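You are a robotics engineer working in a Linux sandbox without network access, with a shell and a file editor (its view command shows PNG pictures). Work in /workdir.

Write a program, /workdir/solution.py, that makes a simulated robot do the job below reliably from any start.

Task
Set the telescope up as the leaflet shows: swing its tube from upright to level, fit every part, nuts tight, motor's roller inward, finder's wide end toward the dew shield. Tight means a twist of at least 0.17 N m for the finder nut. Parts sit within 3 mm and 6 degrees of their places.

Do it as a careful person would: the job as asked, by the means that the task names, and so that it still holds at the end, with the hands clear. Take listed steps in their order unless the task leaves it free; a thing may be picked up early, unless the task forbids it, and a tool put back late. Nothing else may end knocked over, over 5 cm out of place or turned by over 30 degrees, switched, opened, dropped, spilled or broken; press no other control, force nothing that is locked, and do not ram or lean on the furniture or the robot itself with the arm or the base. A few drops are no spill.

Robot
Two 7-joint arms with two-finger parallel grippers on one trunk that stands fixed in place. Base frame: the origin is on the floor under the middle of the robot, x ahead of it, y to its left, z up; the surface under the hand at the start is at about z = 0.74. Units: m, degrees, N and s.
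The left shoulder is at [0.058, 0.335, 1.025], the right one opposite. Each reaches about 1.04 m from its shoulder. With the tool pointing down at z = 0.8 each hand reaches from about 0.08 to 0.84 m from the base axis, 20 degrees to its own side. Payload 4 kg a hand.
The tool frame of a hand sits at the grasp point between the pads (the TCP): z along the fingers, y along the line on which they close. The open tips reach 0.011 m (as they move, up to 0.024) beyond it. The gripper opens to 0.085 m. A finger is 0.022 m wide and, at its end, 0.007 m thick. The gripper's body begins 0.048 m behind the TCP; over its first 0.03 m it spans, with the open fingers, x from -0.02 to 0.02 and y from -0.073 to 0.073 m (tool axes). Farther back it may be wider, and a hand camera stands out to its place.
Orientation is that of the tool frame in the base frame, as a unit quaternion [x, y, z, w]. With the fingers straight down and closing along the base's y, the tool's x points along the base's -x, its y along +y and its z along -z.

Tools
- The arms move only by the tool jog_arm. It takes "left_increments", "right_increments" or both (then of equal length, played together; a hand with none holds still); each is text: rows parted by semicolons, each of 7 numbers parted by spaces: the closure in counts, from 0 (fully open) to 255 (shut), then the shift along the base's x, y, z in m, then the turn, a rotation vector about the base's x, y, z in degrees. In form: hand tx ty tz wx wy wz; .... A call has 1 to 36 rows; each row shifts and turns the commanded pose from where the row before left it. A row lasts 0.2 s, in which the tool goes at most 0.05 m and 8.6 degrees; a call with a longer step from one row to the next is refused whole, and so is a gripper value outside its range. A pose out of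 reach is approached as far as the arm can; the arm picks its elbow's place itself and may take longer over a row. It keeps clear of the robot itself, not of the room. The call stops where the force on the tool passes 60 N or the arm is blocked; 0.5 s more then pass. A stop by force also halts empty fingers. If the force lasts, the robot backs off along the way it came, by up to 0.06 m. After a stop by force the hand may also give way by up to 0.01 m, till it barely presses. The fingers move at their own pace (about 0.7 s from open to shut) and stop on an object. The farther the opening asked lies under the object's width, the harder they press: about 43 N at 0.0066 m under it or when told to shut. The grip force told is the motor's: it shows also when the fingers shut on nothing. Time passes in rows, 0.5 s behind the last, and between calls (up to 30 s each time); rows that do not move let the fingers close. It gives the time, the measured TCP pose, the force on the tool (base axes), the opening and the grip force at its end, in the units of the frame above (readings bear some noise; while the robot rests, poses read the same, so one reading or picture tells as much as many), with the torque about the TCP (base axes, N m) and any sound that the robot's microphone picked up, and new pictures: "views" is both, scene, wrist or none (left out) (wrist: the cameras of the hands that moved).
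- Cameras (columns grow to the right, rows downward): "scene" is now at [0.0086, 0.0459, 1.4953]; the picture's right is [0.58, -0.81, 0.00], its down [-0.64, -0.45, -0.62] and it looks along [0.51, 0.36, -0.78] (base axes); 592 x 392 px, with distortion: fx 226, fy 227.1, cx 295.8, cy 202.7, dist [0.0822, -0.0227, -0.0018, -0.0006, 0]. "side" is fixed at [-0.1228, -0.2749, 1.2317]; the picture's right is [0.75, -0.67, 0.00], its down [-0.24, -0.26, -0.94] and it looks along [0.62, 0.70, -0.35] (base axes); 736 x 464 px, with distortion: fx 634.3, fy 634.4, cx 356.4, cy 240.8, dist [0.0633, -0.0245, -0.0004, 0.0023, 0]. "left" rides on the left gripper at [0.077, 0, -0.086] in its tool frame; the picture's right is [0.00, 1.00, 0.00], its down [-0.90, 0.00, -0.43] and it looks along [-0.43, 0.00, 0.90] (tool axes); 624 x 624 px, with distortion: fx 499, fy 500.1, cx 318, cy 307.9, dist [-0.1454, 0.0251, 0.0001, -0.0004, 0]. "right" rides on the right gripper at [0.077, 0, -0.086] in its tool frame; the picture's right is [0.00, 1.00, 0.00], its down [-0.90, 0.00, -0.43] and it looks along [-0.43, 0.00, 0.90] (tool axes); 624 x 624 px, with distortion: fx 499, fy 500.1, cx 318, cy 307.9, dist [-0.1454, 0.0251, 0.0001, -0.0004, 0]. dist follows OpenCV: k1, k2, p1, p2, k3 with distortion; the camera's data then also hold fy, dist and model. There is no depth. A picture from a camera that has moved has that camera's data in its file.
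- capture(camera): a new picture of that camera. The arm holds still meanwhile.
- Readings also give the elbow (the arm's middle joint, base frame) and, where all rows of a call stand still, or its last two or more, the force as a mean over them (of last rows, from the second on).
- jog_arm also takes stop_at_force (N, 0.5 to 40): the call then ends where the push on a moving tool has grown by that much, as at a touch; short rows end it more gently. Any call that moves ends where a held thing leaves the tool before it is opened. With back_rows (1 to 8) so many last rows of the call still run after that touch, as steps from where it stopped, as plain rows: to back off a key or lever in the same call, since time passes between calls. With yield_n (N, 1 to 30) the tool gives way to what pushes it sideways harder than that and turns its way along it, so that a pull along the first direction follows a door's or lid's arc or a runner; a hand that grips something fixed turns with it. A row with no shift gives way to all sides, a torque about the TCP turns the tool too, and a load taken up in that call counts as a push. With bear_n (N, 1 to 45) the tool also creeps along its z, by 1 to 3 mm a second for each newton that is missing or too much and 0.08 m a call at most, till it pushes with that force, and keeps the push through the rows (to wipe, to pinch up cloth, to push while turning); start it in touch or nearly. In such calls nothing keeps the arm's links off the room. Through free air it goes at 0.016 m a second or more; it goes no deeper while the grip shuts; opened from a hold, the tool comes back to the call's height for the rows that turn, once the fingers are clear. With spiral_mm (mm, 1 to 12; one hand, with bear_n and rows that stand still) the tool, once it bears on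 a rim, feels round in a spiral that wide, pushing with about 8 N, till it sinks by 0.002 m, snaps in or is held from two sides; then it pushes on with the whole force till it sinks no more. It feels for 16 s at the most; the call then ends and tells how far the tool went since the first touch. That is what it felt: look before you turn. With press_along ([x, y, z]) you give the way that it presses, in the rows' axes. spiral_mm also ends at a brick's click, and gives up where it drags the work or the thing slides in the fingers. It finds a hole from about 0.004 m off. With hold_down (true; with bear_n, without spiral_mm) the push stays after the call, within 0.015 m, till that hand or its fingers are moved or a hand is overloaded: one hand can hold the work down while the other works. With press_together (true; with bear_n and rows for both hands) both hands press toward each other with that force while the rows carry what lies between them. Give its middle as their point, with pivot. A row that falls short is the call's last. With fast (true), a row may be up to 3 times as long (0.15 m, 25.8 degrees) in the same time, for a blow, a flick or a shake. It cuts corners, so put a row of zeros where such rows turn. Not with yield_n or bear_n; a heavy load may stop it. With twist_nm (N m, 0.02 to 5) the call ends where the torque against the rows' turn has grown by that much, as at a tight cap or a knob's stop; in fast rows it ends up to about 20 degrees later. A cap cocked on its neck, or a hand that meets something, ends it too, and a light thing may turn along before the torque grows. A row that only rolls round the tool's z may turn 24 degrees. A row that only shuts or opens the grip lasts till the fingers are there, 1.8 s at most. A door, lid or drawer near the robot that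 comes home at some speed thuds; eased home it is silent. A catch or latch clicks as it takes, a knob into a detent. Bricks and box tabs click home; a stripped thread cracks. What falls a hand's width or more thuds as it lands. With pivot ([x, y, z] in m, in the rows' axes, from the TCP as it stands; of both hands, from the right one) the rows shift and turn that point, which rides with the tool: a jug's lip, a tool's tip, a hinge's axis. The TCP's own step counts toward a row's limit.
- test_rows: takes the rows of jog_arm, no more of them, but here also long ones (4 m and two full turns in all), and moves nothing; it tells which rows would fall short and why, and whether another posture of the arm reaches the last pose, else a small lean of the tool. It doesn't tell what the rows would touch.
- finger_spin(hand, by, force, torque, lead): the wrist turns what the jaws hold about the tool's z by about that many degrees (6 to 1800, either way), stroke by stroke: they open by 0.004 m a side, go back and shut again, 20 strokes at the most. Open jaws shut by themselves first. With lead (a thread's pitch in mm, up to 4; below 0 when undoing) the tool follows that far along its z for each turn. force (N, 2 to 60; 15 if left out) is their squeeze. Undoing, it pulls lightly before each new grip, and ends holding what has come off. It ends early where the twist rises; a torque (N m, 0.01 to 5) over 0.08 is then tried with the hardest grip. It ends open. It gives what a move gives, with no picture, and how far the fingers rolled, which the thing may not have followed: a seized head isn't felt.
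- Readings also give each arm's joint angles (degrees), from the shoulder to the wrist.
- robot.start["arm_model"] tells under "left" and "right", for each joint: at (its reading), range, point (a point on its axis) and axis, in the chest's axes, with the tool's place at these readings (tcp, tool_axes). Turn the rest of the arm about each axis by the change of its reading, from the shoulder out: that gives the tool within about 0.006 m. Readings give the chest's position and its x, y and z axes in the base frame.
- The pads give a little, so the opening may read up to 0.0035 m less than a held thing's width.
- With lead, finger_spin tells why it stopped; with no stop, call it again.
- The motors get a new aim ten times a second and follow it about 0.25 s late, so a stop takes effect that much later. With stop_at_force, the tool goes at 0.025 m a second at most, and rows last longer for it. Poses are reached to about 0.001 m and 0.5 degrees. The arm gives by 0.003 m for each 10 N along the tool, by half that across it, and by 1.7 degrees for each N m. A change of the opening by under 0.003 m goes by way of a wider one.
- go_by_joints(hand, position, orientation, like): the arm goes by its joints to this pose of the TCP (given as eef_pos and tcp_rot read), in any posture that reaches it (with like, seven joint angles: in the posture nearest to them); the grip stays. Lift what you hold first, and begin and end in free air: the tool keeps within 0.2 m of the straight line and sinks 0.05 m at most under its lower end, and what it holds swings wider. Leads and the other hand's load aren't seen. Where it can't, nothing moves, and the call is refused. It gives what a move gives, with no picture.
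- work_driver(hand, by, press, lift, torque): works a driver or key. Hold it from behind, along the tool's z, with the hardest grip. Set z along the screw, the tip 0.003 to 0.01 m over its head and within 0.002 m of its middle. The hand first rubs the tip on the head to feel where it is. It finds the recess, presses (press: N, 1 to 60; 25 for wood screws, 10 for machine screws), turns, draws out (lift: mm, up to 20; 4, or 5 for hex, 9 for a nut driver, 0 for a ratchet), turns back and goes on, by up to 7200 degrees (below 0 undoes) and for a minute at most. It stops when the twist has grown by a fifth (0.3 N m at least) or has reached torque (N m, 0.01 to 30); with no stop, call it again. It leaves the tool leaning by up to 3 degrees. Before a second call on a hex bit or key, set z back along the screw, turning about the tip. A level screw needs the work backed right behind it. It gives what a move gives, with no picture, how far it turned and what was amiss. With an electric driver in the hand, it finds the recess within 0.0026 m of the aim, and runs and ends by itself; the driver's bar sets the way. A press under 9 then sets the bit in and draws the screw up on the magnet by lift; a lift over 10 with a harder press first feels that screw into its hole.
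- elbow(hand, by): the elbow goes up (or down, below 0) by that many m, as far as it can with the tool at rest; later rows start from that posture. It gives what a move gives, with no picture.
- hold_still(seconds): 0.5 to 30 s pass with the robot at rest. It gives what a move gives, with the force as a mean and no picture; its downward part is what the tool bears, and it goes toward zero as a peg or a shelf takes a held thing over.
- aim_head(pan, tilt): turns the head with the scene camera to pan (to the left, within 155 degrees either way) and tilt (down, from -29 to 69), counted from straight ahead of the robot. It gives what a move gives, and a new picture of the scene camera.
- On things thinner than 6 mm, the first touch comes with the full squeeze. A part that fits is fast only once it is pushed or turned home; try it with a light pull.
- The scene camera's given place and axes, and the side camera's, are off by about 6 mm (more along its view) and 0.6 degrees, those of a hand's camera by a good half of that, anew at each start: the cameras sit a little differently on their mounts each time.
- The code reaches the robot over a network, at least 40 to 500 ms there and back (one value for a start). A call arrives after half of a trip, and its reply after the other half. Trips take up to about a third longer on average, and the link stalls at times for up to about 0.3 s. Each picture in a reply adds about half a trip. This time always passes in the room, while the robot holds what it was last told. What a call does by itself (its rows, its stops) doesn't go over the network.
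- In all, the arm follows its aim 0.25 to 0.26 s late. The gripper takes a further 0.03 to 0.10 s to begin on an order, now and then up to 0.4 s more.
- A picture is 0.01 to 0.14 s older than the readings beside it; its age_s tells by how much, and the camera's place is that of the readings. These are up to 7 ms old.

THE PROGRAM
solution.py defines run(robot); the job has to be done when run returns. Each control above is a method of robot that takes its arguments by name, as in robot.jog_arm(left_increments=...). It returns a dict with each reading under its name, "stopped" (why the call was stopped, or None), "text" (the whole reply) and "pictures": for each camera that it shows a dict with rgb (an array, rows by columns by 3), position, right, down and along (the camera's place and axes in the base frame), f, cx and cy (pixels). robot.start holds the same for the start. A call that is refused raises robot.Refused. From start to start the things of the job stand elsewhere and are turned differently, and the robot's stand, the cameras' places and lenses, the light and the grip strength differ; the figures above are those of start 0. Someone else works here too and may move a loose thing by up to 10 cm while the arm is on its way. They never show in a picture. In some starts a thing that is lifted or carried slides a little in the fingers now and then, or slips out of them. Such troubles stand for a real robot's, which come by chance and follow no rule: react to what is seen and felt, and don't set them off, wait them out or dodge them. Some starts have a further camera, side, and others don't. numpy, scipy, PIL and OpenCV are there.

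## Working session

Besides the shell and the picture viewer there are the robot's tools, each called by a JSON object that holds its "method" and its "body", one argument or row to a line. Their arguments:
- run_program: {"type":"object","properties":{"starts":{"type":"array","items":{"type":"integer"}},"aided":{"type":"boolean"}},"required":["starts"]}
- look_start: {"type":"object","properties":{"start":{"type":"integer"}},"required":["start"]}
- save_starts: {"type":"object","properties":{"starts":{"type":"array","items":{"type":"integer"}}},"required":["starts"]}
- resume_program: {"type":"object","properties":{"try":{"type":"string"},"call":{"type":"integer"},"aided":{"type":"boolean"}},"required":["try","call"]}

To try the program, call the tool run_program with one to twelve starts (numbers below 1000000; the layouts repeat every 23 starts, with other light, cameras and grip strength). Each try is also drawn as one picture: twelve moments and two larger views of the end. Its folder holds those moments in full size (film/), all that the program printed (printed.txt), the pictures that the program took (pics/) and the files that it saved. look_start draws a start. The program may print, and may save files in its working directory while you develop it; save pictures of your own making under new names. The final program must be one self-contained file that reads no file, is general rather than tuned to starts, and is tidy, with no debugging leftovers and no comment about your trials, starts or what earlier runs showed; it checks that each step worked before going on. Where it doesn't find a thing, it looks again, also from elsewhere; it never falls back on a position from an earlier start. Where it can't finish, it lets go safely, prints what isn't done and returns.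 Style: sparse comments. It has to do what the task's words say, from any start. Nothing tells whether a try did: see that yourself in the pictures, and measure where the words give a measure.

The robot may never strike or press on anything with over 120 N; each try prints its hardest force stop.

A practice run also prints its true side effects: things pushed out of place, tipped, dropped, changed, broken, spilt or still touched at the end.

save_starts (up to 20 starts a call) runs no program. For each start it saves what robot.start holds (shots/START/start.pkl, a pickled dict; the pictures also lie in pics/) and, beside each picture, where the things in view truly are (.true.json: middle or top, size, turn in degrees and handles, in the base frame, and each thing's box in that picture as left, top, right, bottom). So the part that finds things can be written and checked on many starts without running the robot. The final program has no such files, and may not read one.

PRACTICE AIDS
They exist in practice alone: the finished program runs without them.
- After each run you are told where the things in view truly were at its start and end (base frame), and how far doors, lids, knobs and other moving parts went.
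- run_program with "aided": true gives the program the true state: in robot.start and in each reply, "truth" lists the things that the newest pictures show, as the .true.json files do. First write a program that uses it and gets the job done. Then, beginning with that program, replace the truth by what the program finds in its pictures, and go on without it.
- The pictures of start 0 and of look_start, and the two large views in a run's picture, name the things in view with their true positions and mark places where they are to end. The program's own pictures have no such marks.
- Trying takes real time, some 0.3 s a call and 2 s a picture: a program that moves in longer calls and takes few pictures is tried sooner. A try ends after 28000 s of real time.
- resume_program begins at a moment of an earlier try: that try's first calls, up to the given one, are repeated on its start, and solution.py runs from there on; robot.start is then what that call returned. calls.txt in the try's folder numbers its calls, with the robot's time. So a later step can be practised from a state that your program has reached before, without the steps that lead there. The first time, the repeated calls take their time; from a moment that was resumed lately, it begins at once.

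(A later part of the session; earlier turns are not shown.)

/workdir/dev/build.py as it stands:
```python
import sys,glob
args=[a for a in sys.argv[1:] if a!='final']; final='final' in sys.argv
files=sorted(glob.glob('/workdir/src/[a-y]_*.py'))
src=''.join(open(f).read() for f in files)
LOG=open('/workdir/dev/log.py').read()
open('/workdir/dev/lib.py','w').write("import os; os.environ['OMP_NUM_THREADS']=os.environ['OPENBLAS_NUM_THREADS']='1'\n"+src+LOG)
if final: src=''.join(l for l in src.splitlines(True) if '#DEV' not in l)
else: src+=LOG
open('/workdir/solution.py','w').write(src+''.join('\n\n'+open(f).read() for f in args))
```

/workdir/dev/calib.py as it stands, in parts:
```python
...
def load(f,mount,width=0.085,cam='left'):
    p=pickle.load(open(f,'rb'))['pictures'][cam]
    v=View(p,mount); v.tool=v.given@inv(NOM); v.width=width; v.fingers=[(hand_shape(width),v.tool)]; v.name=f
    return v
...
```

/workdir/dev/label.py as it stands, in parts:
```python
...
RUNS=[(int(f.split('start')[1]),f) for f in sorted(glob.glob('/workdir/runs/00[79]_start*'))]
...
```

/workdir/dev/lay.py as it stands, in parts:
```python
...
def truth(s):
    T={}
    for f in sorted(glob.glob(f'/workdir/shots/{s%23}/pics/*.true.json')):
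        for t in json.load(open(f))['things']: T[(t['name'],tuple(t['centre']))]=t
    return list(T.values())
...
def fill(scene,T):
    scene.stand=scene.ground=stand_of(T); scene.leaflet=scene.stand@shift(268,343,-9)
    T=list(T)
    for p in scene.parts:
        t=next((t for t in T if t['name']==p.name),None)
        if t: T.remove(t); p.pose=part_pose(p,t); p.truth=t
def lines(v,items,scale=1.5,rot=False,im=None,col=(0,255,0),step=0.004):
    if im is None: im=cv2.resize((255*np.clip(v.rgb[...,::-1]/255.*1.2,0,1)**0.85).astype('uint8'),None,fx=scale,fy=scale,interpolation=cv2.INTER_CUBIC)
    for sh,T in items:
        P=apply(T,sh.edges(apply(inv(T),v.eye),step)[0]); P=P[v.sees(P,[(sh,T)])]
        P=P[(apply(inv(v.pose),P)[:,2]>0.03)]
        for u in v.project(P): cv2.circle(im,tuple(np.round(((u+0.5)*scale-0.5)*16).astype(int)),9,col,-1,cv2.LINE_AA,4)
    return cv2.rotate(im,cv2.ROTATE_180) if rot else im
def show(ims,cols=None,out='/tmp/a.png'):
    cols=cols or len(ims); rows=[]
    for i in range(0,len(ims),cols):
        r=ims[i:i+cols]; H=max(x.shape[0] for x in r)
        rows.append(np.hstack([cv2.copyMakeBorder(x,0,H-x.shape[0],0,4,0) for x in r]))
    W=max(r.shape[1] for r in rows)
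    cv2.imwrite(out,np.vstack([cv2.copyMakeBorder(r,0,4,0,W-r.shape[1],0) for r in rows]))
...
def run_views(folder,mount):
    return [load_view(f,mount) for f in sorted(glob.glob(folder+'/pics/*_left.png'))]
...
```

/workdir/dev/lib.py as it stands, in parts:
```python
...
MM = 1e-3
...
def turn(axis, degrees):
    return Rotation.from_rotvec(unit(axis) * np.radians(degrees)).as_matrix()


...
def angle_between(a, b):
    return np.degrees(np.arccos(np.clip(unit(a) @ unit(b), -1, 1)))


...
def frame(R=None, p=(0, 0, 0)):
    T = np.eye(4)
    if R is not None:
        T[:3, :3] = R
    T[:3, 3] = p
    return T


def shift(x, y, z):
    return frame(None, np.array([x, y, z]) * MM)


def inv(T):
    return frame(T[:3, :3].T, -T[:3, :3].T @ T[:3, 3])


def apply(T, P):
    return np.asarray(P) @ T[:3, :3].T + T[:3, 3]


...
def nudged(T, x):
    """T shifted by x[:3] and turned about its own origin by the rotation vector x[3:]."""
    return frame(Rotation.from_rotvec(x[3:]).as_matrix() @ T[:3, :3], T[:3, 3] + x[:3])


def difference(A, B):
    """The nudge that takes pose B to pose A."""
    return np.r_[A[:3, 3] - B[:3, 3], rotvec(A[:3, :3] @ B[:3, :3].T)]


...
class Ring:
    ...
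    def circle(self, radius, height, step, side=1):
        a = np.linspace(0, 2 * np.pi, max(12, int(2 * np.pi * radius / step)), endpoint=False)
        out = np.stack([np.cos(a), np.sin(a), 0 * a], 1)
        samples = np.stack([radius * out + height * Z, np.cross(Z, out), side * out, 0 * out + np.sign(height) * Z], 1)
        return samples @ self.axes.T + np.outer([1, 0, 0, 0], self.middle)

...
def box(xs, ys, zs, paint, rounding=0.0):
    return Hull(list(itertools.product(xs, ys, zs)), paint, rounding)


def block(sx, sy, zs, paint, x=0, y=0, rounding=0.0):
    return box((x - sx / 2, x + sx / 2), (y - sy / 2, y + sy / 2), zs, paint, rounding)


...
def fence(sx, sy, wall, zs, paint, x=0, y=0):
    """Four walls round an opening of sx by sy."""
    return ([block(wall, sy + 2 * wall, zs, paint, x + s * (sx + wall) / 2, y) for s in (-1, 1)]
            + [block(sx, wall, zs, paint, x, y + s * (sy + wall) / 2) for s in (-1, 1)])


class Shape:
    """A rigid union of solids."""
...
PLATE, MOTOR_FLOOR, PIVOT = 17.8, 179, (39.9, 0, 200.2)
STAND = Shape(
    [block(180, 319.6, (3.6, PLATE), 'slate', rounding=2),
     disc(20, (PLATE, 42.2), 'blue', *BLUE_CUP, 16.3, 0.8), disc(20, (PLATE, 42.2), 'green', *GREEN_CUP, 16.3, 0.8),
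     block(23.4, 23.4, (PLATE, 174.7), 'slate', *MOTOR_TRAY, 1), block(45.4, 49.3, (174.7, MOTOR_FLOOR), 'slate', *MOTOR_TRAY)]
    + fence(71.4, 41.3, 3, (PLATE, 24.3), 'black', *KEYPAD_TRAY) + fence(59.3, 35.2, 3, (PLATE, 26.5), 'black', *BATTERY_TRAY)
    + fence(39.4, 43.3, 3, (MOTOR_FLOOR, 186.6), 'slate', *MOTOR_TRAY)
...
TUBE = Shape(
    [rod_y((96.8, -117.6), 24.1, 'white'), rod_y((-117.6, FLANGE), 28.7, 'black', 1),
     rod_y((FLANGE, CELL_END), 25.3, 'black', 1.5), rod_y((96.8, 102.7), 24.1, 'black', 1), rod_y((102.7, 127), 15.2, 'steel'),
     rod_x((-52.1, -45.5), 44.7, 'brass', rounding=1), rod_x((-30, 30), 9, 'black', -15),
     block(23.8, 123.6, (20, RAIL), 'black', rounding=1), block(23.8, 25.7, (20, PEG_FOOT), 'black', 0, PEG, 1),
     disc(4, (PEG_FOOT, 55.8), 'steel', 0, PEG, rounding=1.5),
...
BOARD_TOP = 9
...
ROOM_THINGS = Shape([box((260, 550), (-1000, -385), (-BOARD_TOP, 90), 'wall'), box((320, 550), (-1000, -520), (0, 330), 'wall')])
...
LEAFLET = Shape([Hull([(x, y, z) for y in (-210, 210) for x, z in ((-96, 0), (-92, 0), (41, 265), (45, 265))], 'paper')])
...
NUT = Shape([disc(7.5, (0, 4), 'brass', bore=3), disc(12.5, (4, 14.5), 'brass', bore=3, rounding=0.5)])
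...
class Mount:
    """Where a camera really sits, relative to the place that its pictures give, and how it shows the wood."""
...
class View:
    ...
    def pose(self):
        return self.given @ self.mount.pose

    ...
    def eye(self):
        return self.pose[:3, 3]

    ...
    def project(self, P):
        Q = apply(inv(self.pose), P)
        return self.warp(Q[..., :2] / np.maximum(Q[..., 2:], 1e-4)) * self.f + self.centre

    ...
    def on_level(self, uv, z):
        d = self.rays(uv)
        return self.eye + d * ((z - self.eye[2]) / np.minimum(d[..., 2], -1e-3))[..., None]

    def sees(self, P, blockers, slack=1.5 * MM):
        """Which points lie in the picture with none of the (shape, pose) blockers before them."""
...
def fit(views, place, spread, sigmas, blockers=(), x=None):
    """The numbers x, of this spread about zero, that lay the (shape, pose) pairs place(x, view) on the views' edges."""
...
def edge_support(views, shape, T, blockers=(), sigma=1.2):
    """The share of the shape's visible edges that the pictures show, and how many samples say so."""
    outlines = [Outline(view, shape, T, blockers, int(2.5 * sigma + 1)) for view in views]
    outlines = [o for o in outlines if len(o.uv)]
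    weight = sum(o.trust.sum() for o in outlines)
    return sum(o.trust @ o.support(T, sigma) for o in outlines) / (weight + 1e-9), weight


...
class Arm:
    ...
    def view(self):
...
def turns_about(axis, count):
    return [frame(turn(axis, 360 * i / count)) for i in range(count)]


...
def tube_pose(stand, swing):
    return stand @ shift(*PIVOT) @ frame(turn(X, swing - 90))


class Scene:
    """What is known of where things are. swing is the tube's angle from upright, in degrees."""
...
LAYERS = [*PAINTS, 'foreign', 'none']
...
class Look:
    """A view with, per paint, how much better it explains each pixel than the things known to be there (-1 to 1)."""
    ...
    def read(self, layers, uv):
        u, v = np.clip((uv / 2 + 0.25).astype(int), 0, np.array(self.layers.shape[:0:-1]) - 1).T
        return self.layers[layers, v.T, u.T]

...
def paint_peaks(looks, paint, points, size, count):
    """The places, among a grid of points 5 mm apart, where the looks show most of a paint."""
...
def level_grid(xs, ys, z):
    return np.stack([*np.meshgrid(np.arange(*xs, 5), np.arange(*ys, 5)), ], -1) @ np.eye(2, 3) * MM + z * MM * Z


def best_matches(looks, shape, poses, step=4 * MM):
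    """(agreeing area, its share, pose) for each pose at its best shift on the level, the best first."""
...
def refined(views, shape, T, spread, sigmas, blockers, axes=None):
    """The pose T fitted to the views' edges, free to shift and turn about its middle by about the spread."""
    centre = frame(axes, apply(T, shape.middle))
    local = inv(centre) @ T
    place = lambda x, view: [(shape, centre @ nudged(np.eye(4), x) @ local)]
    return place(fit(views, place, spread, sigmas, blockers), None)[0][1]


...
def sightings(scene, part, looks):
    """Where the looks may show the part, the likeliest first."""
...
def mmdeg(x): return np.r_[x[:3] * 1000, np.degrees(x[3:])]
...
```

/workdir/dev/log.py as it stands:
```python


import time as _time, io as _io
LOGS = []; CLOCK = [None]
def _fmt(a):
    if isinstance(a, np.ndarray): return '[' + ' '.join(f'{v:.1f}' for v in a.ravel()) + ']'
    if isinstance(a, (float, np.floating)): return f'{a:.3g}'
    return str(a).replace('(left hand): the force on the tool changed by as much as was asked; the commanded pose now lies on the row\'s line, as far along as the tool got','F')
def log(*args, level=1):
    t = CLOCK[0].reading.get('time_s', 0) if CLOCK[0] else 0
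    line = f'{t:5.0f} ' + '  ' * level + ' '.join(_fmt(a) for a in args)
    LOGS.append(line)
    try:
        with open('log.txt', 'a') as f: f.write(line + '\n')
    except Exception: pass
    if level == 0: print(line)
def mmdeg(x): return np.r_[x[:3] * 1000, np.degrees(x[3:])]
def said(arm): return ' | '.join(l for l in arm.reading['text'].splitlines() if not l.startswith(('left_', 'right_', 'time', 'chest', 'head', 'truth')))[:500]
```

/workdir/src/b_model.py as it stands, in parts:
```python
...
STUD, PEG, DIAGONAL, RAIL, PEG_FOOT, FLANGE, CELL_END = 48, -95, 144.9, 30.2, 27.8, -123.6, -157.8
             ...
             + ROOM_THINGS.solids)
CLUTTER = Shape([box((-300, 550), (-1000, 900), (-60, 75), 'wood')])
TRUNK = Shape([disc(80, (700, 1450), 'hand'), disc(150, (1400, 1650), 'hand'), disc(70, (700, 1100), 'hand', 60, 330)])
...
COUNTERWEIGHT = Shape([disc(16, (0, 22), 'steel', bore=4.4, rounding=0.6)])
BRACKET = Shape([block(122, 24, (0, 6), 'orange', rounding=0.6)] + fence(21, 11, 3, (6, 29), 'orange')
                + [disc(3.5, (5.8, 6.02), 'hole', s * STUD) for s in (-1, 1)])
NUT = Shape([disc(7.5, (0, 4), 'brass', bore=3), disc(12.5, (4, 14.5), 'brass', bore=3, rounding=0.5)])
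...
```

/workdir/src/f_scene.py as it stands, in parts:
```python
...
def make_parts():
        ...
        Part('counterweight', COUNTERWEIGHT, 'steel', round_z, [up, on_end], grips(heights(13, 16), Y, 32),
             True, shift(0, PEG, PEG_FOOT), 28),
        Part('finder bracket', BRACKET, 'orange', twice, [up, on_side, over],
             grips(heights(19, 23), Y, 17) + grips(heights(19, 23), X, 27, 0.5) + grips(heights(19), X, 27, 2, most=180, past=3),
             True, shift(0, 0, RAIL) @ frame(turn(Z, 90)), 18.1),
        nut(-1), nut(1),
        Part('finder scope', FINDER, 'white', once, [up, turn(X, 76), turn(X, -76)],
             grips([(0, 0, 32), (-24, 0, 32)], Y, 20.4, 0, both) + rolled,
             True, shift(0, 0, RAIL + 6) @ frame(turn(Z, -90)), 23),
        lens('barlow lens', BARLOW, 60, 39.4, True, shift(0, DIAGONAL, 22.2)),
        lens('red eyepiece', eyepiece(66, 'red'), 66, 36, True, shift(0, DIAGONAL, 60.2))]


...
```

```bash
cd /workdir
python3 - <<'E'
s=open('src/b_model.py').read()
s=s.replace("""BRACKET = Shape([block(122, 24, (0, 6), 'orange', rounding=0.6)] + fence(21, 11, 3, (6, 29), 'orange')
""","""SOCKET_FLOOR = 17.7
BRACKET = Shape([block(122, 24, (0, 6), 'orange', rounding=0.6), block(27, 17, (6, SOCKET_FLOOR), 'orange')]
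                + fence(21, 11, 3, (SOCKET_FLOOR, 29), 'orange')
""")
open('src/b_model.py','w').write(s)
s=open('src/f_scene.py').read()
s=s.replace("shift(0, 0, RAIL + 6) @ frame(turn(Z, -90)), 23)","shift(0, 0, RAIL + SOCKET_FLOOR) @ frame(turn(Z, -90)), 11.3)")
open('src/f_scene.py','w').write(s)
E
python3 dev/build.py dev/run_aid.py; cat dev/label.py | head -12; rm -f /tmp/a.png; cd dev; python3 - <<'E'
from lay import *
from label import RUNS
ims=[]
for s,f in RUNS[:12]:
    V=run_views(f,Mount()); ims.append(lines(V[1],[],0.6))
    print(s,len(V),end='; ')
show(ims,4)
E
```

```text
from lay import *
RUNS=[(int(f.split('start')[1]),f) for f in sorted(glob.glob('/workdir/runs/00[79]_start*'))]
if __name__=='__main__':
  cal={}; pix=[]
  for s,f in RUNS:
    m=Mount(); V=run_views(f,m)[1:]; sc=Scene(); fill(sc,truth(s)); G=sc.stand
    def place(x,view):
        S=nudged(G,np.r_[x[:3],0,0,x[3]]); C=view.pose@inv(view.given@nudged(np.eye(4),x[5:]))
        return [(STAND,C@S),(TUBE,C@tube_pose(S,x[4]))]
    x=fit(V,place,[.01,.01,.005,.05,2]+[.004]*3+[.008]*3,(8,5,3,2,1.3,1))
    m.pose=nudged(np.eye(4),x[5:]); sc.stand=nudged(G,np.r_[x[:3],0,0,x[3]]); sc.ground=sc.stand
    cal[s]=(m.pose,sc.stand); print(s,np.round(x*1000,1))
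0 12; 7 12; 1 12; 11 12; 14 12; 15 12; 17 12; 18 12; 19 12; 22 12; 3 12; 6 12; 
```

View /tmp/a.png

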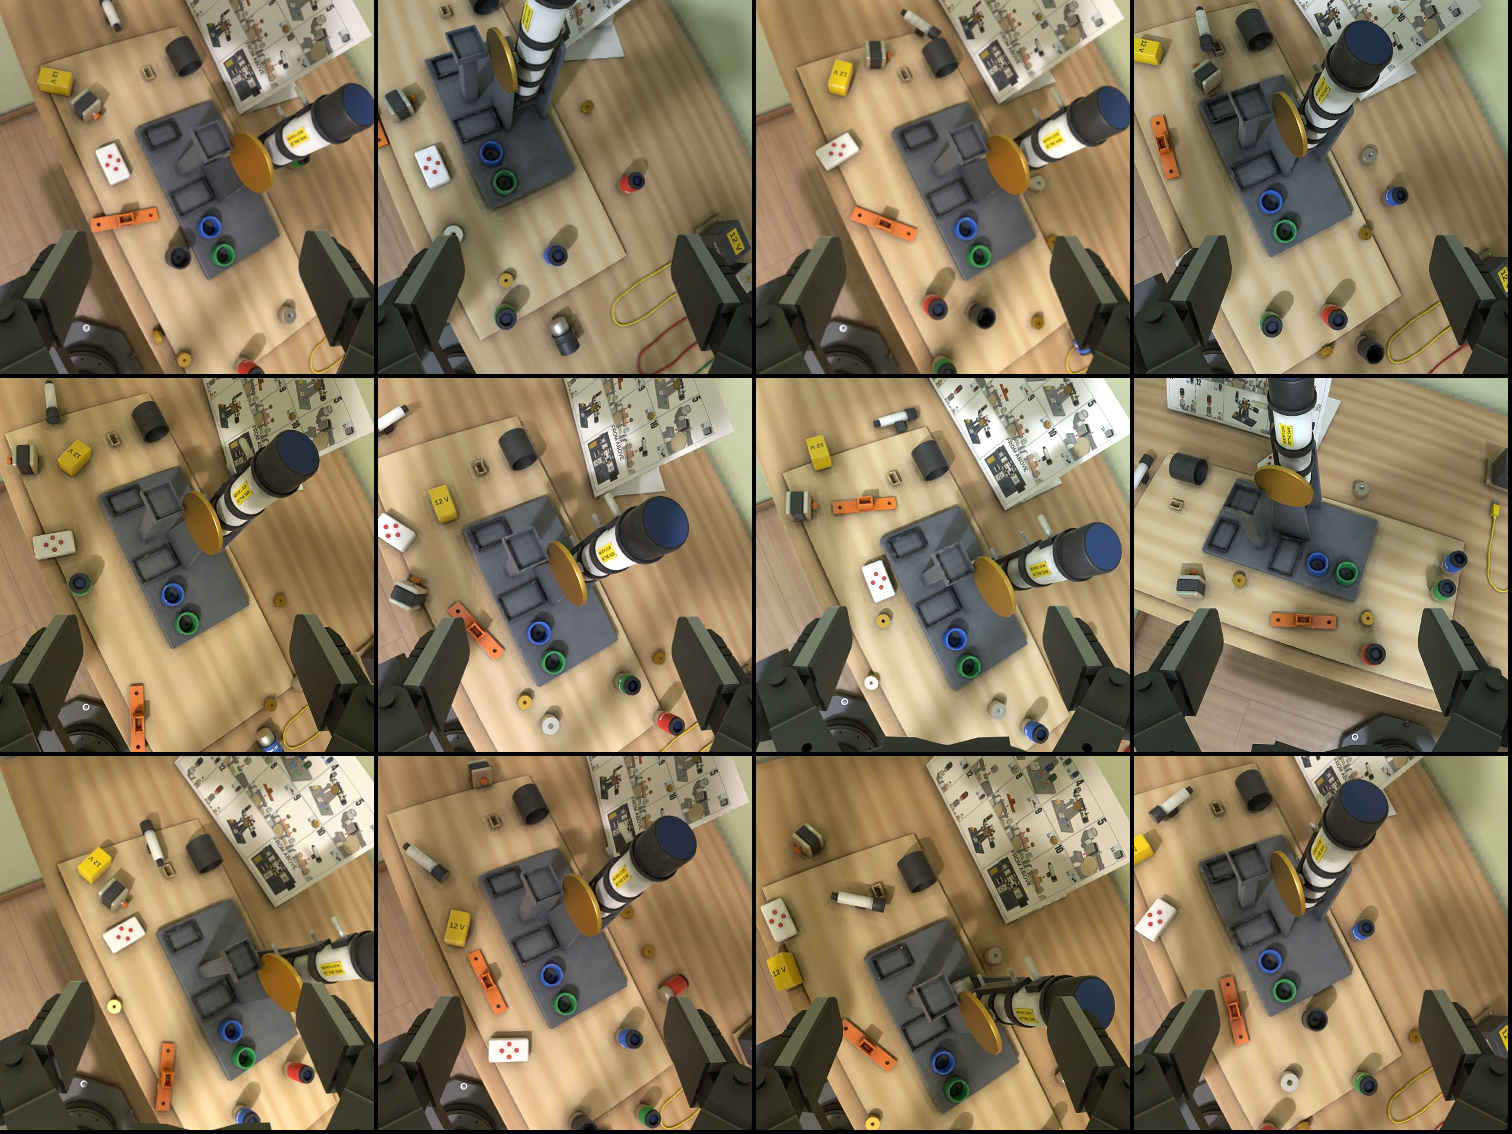

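```bash
cd /workdir; cat > src/i_big.py <<'E'


def fit_stand(views, stand, swing, spread, sigmas, blockers=()):
    """The stand's pose, the tube's swing and the change of the camera's mount that suit the views best."""
    def place(x, view):
        seen = view.pose @ inv(view.pose @ nudged(np.eye(4), x[5:])) @ nudged(stand, np.r_[x[:3], 0, 0, x[3]])
        return [(STAND, seen), (TUBE, tube_pose(seen, swing + x[4]))]

    x = fit(views, place, spread, sigmas, blockers)
    return nudged(stand, np.r_[x[:3], 0, 0, x[3]]), swing + x[4], nudged(np.eye(4), x[5:])


def stand_support(views, stand, swing, blockers=(), sigma=1.5):
    things = [(STAND, stand), (TUBE, tube_pose(stand, swing))]
    shares, weights = np.array([edge_support(views, *thing, things + list(blockers), sigma) for thing in things]).T
    return shares @ weights / (weights.sum() + 1e-9)


def find_stand(view, height, swing):
    """(support, pose) of the stand as the view shows it best."""
    look, found = Look(view, []), [(0, None)]
    for peak in paint_peaks([look], 'slate', level_grid((150, 950), (-300, 1100), height / MM + PLATE), 0.05, 2):
        poses = [frame(turn(Z, yaw), [*peak[:2], height]) for yaw in range(0, 360, 8)]
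        rough = best_matches([look], STAND, poses, 0.014)[0][2]
        for flip in turns_about(Z, 2):
            poses = [rough @ flip @ frame(turn(Z, yaw)) for yaw in range(-6, 7, 2)]
            stand = best_matches([look], STAND, poses)[0][2]
            stand = fit_stand([view], stand, swing, [0.01, 0.01, 0.004, 0.06, 0.5] + [1e-6] * 6, (8, 6, 4, 3, 2, 1.5))[0]
            found.append((stand_support([view], stand, swing), stand))
    return max(found, key=lambda f: f[0])


def find_leaflet(looks, ground):
    """The pose of the leaflet that stands on the table and faces the front, or None."""
    points = apply(ground, level_grid((100, 500), (-600, 700), 100))
    for peak in paint_peaks(looks, 'paper', points, 0.07, 1):
        near = sorted(looks, key=lambda look: np.linalg.norm(look.view.on_level(look.view.centre, peak[2]) - peak))[:5]
        poses = [frame(turn(Z, yaw) @ ground[:3, :3], [*peak[:2], ground[2, 3] - BOARD_TOP * MM]) for yaw in range(-24, 25, 4)]
        rough = best_matches(near, LEAFLET, poses, 0.02)[0][2]
        poses = [rough @ frame(turn(Z, yaw)) for yaw in range(-4, 5, 2)]
        spread = [0.01, 0.01, 1e-4, 1e-3, 1e-3, 0.05]
        return refined([look.view for look in near], LEAFLET, best_matches(near, LEAFLET, poses, 0.005)[0][2], spread,
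                       (10, 7, 5, 3, 2), near[0].things)
    return None
E
python3 dev/build.py; cat > dev/t_big.py <<'E'
import sys,time
from lay import *
from label import RUNS
cal={}; ims=[]
for s,f in RUNS:
    m=Mount(); V=run_views(f,m)[1:]; tr=Scene(); fill(tr,truth(s)); t=time.time()
    sup,stand=find_stand(V[0],0.749,0); t1=time.time()-t
    d0=mmdeg(difference(stand,tr.stand))
    stand,swing,mount=fit_stand(V,stand,0,[.01,.01,.005,.05,2]+[.004]*3+[.008]*3,(8,5,3,2,1.3,1)); m.pose=mount
    sc=Scene(); sc.stand=sc.ground=stand
    t=time.time(); L=[Look(v,sc.things()+[(ROOM_THINGS,sc.ground)]) for v in V]; lf=find_leaflet(L,stand)
    print(s,round(sup,2),d0.round(1)[[0,1,2,5]],mmdeg(difference(stand,tr.stand)).round(1)[[0,1,2,5]],round(stand_support(V,stand,0),2),'leaflet',mmdeg(difference(lf,stand)).round(0)[[0,1,5]],round(edge_support(V,LEAFLET,lf,sc.things(),2)[0],2),round(t1,1),round(time.time()-t,1),flush=True)
    cal[s]=(mount,stand,lf); ims.append(lines(V[6],[(LEAFLET,lf)],0.55))
pickle.dump(cal,open('cal.pkl','wb')); show(ims,5)
E
rm -f /tmp/a.png; cd dev; python3 t_big.py
```

```text
0 0.69 [ 2.4  1.9  4.3 -0. ] [ 0.4 -0.2  0.1 -0. ] 0.69 leaflet [258. 316.  -4.] 0.75 1.1 0.9
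7 0.69 [-1.5  0.2  2.3  0.1] [-0.4 -0.5  0.7 -0. ] 0.69 leaflet [299. 280. -12.] 0.62 1.2 0.8
1 0.66 [-0.4 -0.1  2.1  0.2] [ 0.   0.2 -0.   0. ] 0.66 leaflet [260. 347.   1.] 0.77 1.1 0.8
11 0.63 [ 0.7  1.5 -0.2 -0.1] [-0.3  1.1 -0.3  0. ] 0.72 leaflet [312. 274.   6.] 0.78 1.4 0.9
14 0.7 [-2.4  1.7  3.1  0.2] [ 0.1 -0.4  0.1  0. ] 0.72 leaflet [335. 239. -14.] 0.72 1.5 0.9
15 0.7 [-1.5 -0.9  1.5  0. ] [ 0.  -0.3 -0.1  0. ] 0.72 leaflet [339. 305. -14.] 0.74 1.6 0.9
17 0.62 [ 7.   4.6 -7.4  0.1] [ 0.3  0.1  0.2 -0. ] 0.71 leaflet [286. 327.   2.] 0.72 1.3 0.9
18 0.73 [ 3.8  4.  -4.1  0.2] [0.4 0.4 0.3 0. ] 0.72 leaflet [338. 230.  -3.] 0.78 1.1 0.9
19 0.65 [ 0.9  3.5  0.4 -0.6] [0.3 0.3 0.5 0. ] 0.7 leaflet [259. 325.   8.] 0.76 1.1 0.9
22 0.7 [-2.1 -1.6 -2.2 -0.2] [0.7 0.5 0.6 0. ] 0.71 leaflet [353. 262. -16.] 0.71 1.4 1.0
3 0.75 [-2.5 -1.   1.8 -0. ] [ 0.2  0.5  0.5 -0. ] 0.72 leaflet [316. 307.  -2.] 0.78 1.6 1.0
6 0.7 [-3.1  0.2 -1.5  0.1] [ 0.1  0.1  0.1 -0. ] 0.7 leaflet [312. 348.  -2.] 0.76 1.6 1.0
8 0.64 [ 1.5 -1.5  2.2 -0. ] [0.1 0.4 0.1 0. ] 0.69 leaflet [355. 252.  -4.] 0.79 1.4 1.0
9 0.72 [-1.8 -1.9 -5.5 -0.3] [ 0.1 -0.4  0.3  0. ] 0.74 leaflet [269. 305.  -3.] 0.74 1.3 1.0
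```

View /tmp/a.png

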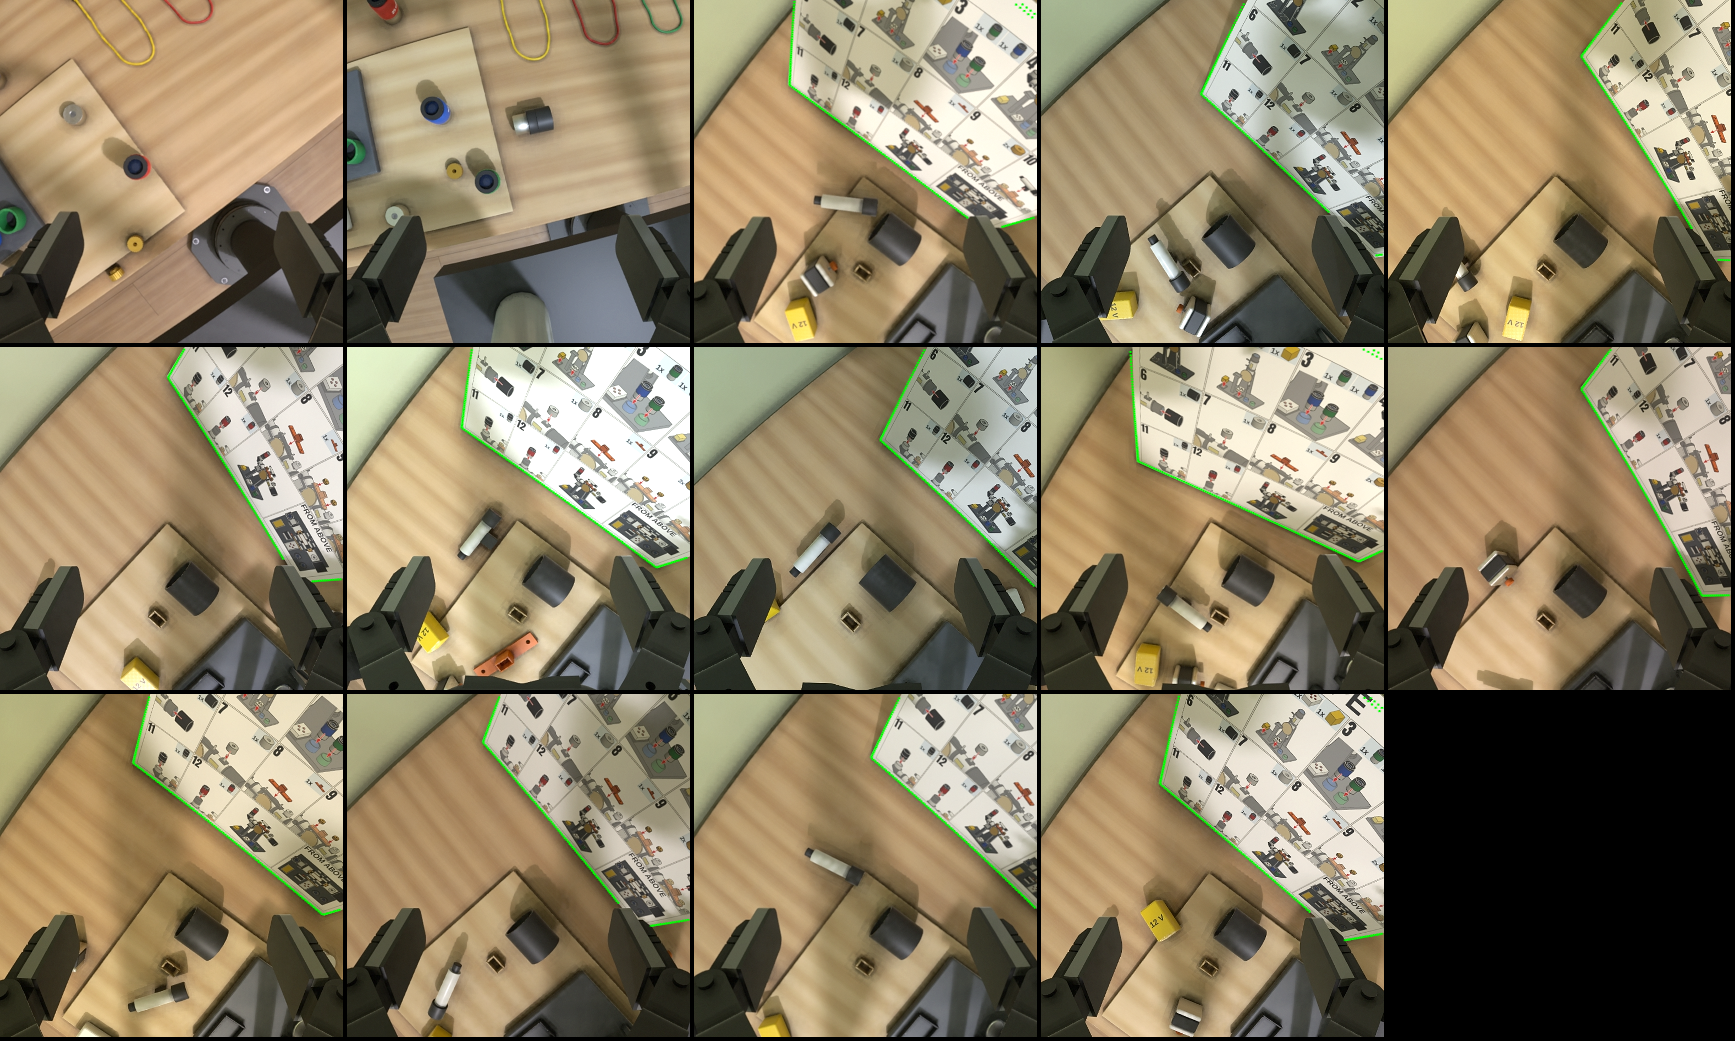

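```bash
cd /workdir/dev; cat > t_find.py <<'E'
import sys,time
from lay import *
from label import RUNS
cal=pickle.load(open('cal.pkl','rb'))
sel=[int(a) for a in sys.argv[1:]]
for s,f in RUNS:
    if sel and s not in sel: continue
    m=Mount(); m.pose=cal[s][0]; V=run_views(f,m)[1:]; tr=Scene(); fill(tr,truth(s))
    sc=Scene(); sc.stand=sc.ground=cal[s][1]; sc.leaflet=cal[s][2]
    t0=time.time(); L=[Look(v,sc.things()+[(ROOM_THINGS,sc.ground)]) for v in V]; lines_=[]
    for p,q in zip(sc.parts,tr.parts):
        if p is sc.parts[9]: continue
        S=sightings(sc,p,L); good=[]; bad=[]
        for x in S:
            mid=apply(x.pose,p.shape.middle)
            q=min((q for q in tr.parts if q.name==p.name),key=lambda q:np.linalg.norm(q.middle-mid))
            d=np.linalg.norm(mid-q.middle)*1000; tilt=angle_between(x.pose[:3,2],Z)
            tt=q.truth['tilt']
            txt=f'[{x.paint:.2f} {x.edges:.2f} d{d:.0f} t{tilt:.0f}/{tt:.0f}]'
            (good if d<5 and min(abs(tilt-tt),abs(180-tilt-tt))<12 else bad).append((x.score,txt,q))
        need=2 if p.shape is NUT else 1
        uniq=list({id(g[2]):g for g in good[::-1]}.values())
        worst=min([g[0] for g in uniq],default=0)
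        if len(uniq)<need or worst<1.25 or (bad and bad[0][0]>worst-0.15):
            lines_.append(f'  {p.name[:14]:14} '+' '.join(g[1] for g in uniq)+' | '+' '.join(b[1] for b in bad[:2]))
    print('start',s,round(time.time()-t0)); print('\n'.join(lines_),flush=True)
E
(python3 t_find.py 0 7 1 11 14 15 17 > /tmp/f1.txt &  python3 t_find.py 18 19 22 3 6 8 9 > /tmp/f2.txt; wait); cat /tmp/f1.txt /tmp/f2.txt
```

```text
start 0 15
  battery pack   [0.92 0.85 d1 t1/0] | [0.92 0.85 d1 t89/0]
  dew shield      | [0.83 0.78 d1 t0/90] [0.83 0.78 d1 t0/90]
  counterweight   | [0.74 0.43 d878 t79/0] [0.64 0.35 d443 t0/0]
  finder nut     [0.78 0.73 d1 t88/90] [0.83 0.73 d4 t169/0] | [0.83 0.77 d2 t12/0] [0.45 0.30 d306 t0/90]
  finder scope    | [0.35 0.27 d916 t78/0] [0.38 0.16 d925 t78/0]
  barlow lens     | [0.68 0.30 d400 t87/0] [0.64 0.34 d301 t91/0]
start 7 16
  battery pack   [0.93 0.81 d1 t1/0] | [0.93 0.81 d1 t90/0]
  dew shield      | [0.78 0.77 d1 t0/90] [0.78 0.77 d1 t0/90]
  counterweight   | [0.70 0.49 d680 t78/0] [0.81 0.13 d680 t0/0]
start 1 15
  battery pack   [0.81 0.78 d0 t0/0] | [0.82 0.79 d0 t89/0]
  dew shield      | [0.81 0.73 d1 t0/90] [0.81 0.73 d1 t0/90]
  finder scope    | [0.54 0.31 d764 t75/0] [0.42 0.24 d756 t77/0]
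  barlow lens    [0.50 0.58 d0 t1/0] | [0.62 0.49 d196 t97/0] [0.75 0.16 d503 t0/0]
start 11 16
  battery pack   [0.81 0.81 d1 t0/0] | [0.81 0.81 d1 t90/0]
  dew shield      | [0.92 0.79 d1 t0/90] [0.92 0.79 d1 t0/90]
  barlow lens     | [0.68 0.18 d684 t1/0] [0.53 0.17 d683 t76/0]
start 14 16
  battery pack   [0.78 0.82 d1 t0/0] | [0.78 0.82 d1 t90/0]
  dew shield      | [0.84 0.77 d1 t0/90] [0.84 0.77 d1 t0/90]
  counterweight   | [0.62 0.34 d547 t12/26] [0.72 0.14 d991 t88/26]
  finder bracket [0.66 0.77 d1 t1/0] | [0.64 0.70 d20 t175/0]
  barlow lens    [0.54 0.67 d1 t1/0] | [0.73 0.64 d575 t105/0] [0.74 0.30 d596 t82/0]
  red eyepiece   [0.35 0.75 d1 t0/0] | 
start 15 14
  battery pack   [0.93 0.87 d0 t0/0] | [0.92 0.87 d0 t90/0]
  roller motor    | [0.32 0.22 d347 t25/14] [0.18 0.31 d540 t0/14]
  dew shield      | [0.84 0.78 d0 t0/90] [0.84 0.78 d0 t0/90]
  counterweight   | [0.78 0.14 d748 t88/0] [0.81 0.07 d762 t0/0]
  finder bracket [0.76 0.80 d0 t1/0] | [0.73 0.80 d23 t177/0]
start 17 13
  keypad          | [0.86 0.05 d515 t178/0] [0.84 0.06 d515 t176/0]
  battery pack   [0.78 0.86 d0 t18/16] | [0.78 0.86 d0 t91/16]
  roller motor    | [0.37 0.20 d575 t0/0] [0.18 0.37 d577 t0/0]
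  dew shield      | [0.86 0.82 d1 t0/90] [0.86 0.82 d1 t0/90]
  counterweight   | [0.62 0.33 d323 t0/0] [0.78 0.08 d871 t0/0]
  finder scope    | [0.38 0.25 d367 t78/77] [0.40 0.16 d349 t78/77]
  barlow lens    [0.54 0.69 d0 t0/0] | [0.61 0.46 d476 t96/0] [0.67 0.26 d462 t0/0]
start 18 17
  battery pack   [0.94 0.89 d2 t22/20] | [0.94 0.89 d2 t68/20]
  dew shield      | [0.92 0.80 d1 t0/90] [0.92 0.80 d1 t0/90]
  counterweight   | [0.59 0.30 d225 t0/0] [0.73 0.14 d728 t88/0]
  finder bracket [0.68 0.79 d0 t0/0] | [0.62 0.75 d21 t175/0]
start 19 14
  battery pack   [0.87 0.84 d0 t1/0] | [0.87 0.84 d0 t89/0]
  roller motor    | [0.42 0.30 d540 t0/0] [0.42 0.25 d669 t0/0]
  dew shield      | [0.88 0.78 d1 t0/90] [0.88 0.78 d1 t0/90]
  counterweight   | [0.80 0.42 d748 t90/0] [0.79 0.20 d742 t0/0]
  finder scope    | [0.46 0.20 d377 t74/0] [0.30 0.22 d364 t0/0]
  barlow lens     | [0.66 0.52 d508 t87/0] [0.62 0.38 d459 t94/0]
start 22 16
  battery pack   [0.81 0.81 d1 t1/0] | [0.81 0.81 d1 t89/0]
  roller motor   [0.54 0.71 d1 t15/15] | [0.54 0.69 d13 t15/15] [0.37 0.33 d767 t0/15]
  dew shield      | [0.80 0.78 d1 t0/90] [0.80 0.78 d1 t0/90]
  counterweight   | [0.72 0.39 d170 t0/0] [0.77 0.14 d947 t88/0]
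  barlow lens    [0.38 0.71 d1 t1/0] | [0.64 0.50 d147 t105/0] [0.68 0.35 d134 t94/0]
start 3 16
  battery pack   [0.80 0.82 d0 t18/19] | [0.80 0.82 d0 t108/19]
  dew shield      | [0.83 0.80 d1 t0/90] [0.83 0.80 d1 t0/90]
  counterweight   | [0.54 0.41 d425 t8/0] [0.61 0.35 d402 t8/0]
  finder bracket [0.69 0.74 d0 t3/0] | [0.65 0.70 d21 t173/0] [0.62 0.71 d20 t177/0]
  barlow lens    [0.38 0.80 d1 t1/0] | [0.74 0.18 d620 t0/0] [0.50 0.16 d628 t84/0]
start 6 17
  battery pack   [0.90 0.81 d0 t1/0] | [0.90 0.81 d0 t89/0]
  dew shield      | [0.88 0.79 d0 t0/90] [0.88 0.79 d0 t0/90]
  counterweight   | [0.75 0.32 d579 t97/0] [0.73 0.33 d579 t84/0]
  finder bracket [0.74 0.79 d0 t0/0] | [0.74 0.77 d21 t179/0]
start 8 15
  battery pack   [0.93 0.80 d0 t2/0] | [0.93 0.80 d0 t92/0]
  roller motor    | [0.34 0.27 d713 t0/0] [0.23 0.37 d828 t0/0]
  dew shield      | [0.81 0.77 d0 t0/90] [0.81 0.77 d0 t0/90]
  counterweight   | [0.55 0.39 d406 t0/0] [0.84 0.08 d846 t0/0]
  finder nut     [0.78 0.80 d1 t17/18] [0.74 0.82 d1 t2/0] | [0.75 0.75 d5 t175/0] [0.46 0.35 d246 t85/0]
  barlow lens     | [0.60 0.58 d125 t105/0] [0.74 0.16 d633 t0/0]
start 9 16
  battery pack   [0.90 0.85 d0 t11/11] | [0.90 0.85 d0 t86/11]
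  dew shield      | [0.85 0.83 d1 t0/90] [0.85 0.83 d1 t0/90]
  counterweight   | [0.66 0.34 d542 t0/28] [0.74 0.14 d593 t0/28]
  finder scope    | [0.40 0.27 d863 t73/0] [0.41 0.11 d875 t77/0]
  barlow lens     | [0.66 0.66 d491 t105/0] [0.71 0.49 d450 t99/0]
```

```bash
cd /workdir; python3 - <<'E'
s=open('src/b_model.py').read()
s=s.replace("""CLUTTER = Shape(""","""SURROUNDINGS = Shape([box(xs, ys, (-20, -10), 'wall') for xs, ys in (((-3000, -245), (-3000, 3000)), ((490, 3000), (-3000, 3000)),
                                                                    ((-3000, 3000), (575, 3000)))] + ROOM_THINGS.solids)
CLUTTER = Shape(""")
open('src/b_model.py','w').write(s)
E
python3 dev/build.py; cd dev; rm -f /tmp/a.png; cat > t_maps.py <<'E'
from lay import *
from label import RUNS
cal=pickle.load(open('cal.pkl','rb')); ims=[]
for s in map(int,sys.argv[1:]):
    f=dict(RUNS)[s]
    m=Mount(); m.pose=cal[s][0]; V=run_views(f,m)[1:]; tr=Scene(); fill(tr,truth(s))
    sc=Scene(); sc.stand=sc.ground=cal[s][1]; sc.leaflet=cal[s][2]
    L=[Look(v,sc.things()+[(SURROUNDINGS,sc.ground)]) for v in V]
    for paint,z,names in (('steel',18,['counterweight']),('black',25,['roller motor','barlow lens','dew shield']),('white',25,['keypad','finder scope']),('foreign',10,[p.name for p in sc.parts])):
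        points=apply(sc.ground,level_grid((-260,330),(-570,590),z))
        total, weight = np.zeros(points.shape[:2]), np.full(points.shape[:2], 0.2)
        for look in L:
            seen=look.view.sees(points.reshape(-1,3),look.things).reshape(points.shape[:2])
            r=look.read(LAYERS.index(paint), look.view.project(points))
            total += seen * (np.maximum(r,0) if paint!='foreign' else -r); weight+=seen
        im=cv2.applyColorMap(cv2.resize((255*np.clip(total/weight,0,1)).astype('uint8'),None,fx=2,fy=2),cv2.COLORMAP_INFERNO)
        for p in tr.parts:
            if p.name in names and p.pose is not None:
                q=apply(inv(sc.ground),p.middle)*1000; cv2.circle(im,(int((q[0]+260)/2.5),int((q[1]+570)/2.5)),16,(0,255,0),1)
        ims.append(im)
show(ims,8)
E
python3 t_maps.py 0 17 19 9 8 15
```

```text
(no output)
```

View /tmp/a.png

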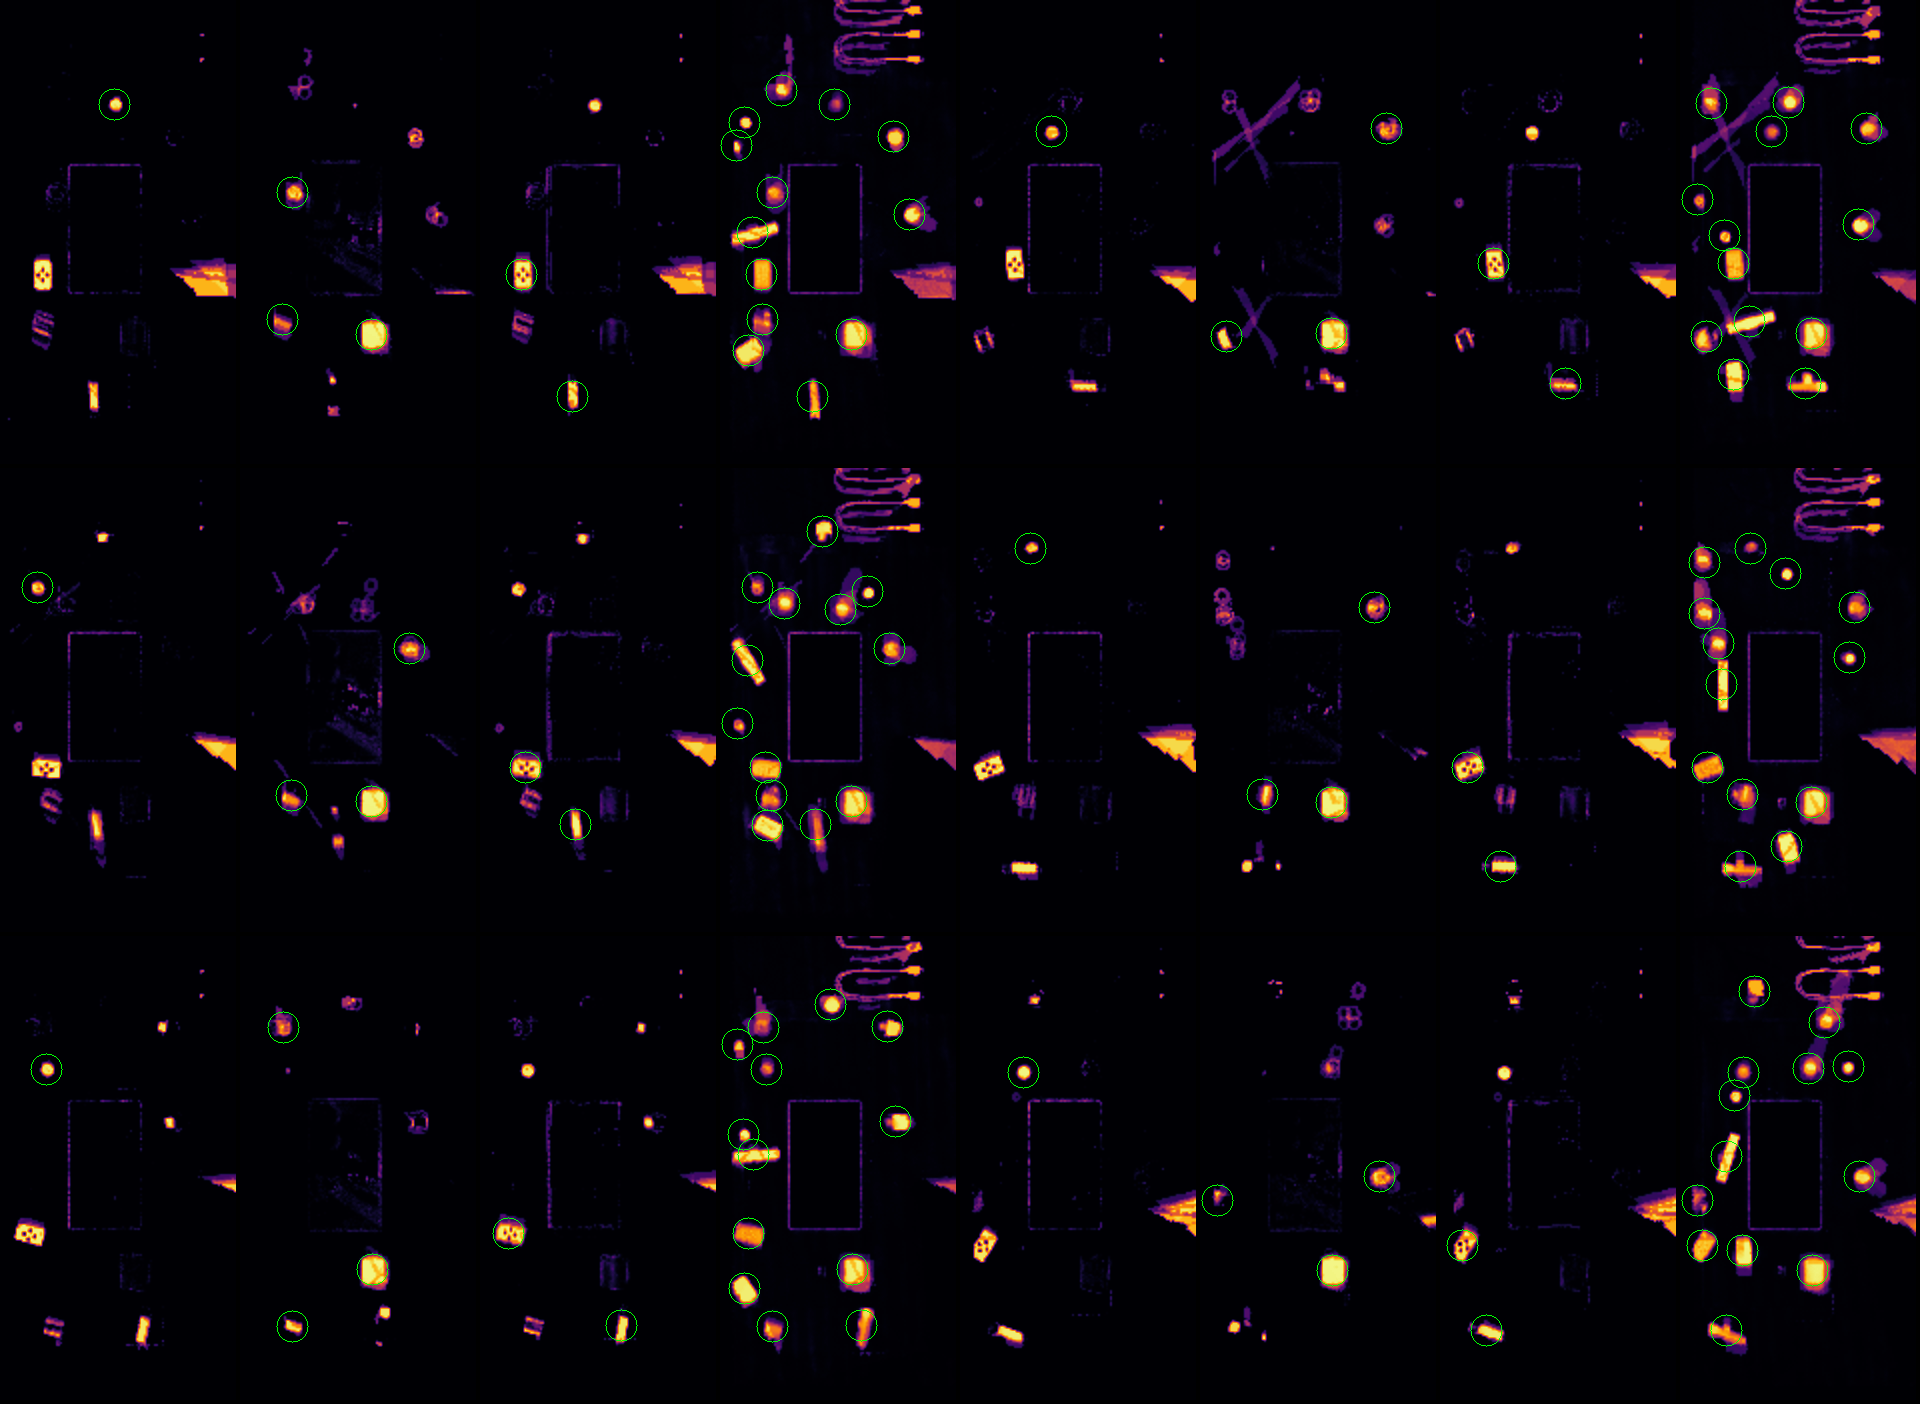

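```bash
cd /workdir/dev; rm -f /tmp/a.png; python3 - <<'E'
from lay import *
from label import RUNS
cal=pickle.load(open('cal.pkl','rb')); ims=[]
PROP=Shape([box((-60,150),(-210,210),(0,2),'wall')])
for s in (9,15,3):
    f=dict(RUNS)[s]
    m=Mount(); m.pose=cal[s][0]; V=run_views(f,m)[1:]
    for i in (4,5):
        ims.append(lines(V[i],[(LEAFLET,cal[s][2]),(PROP,cal[s][2])],0.9))
show(ims,3)
E
```

```text
(no output)
```

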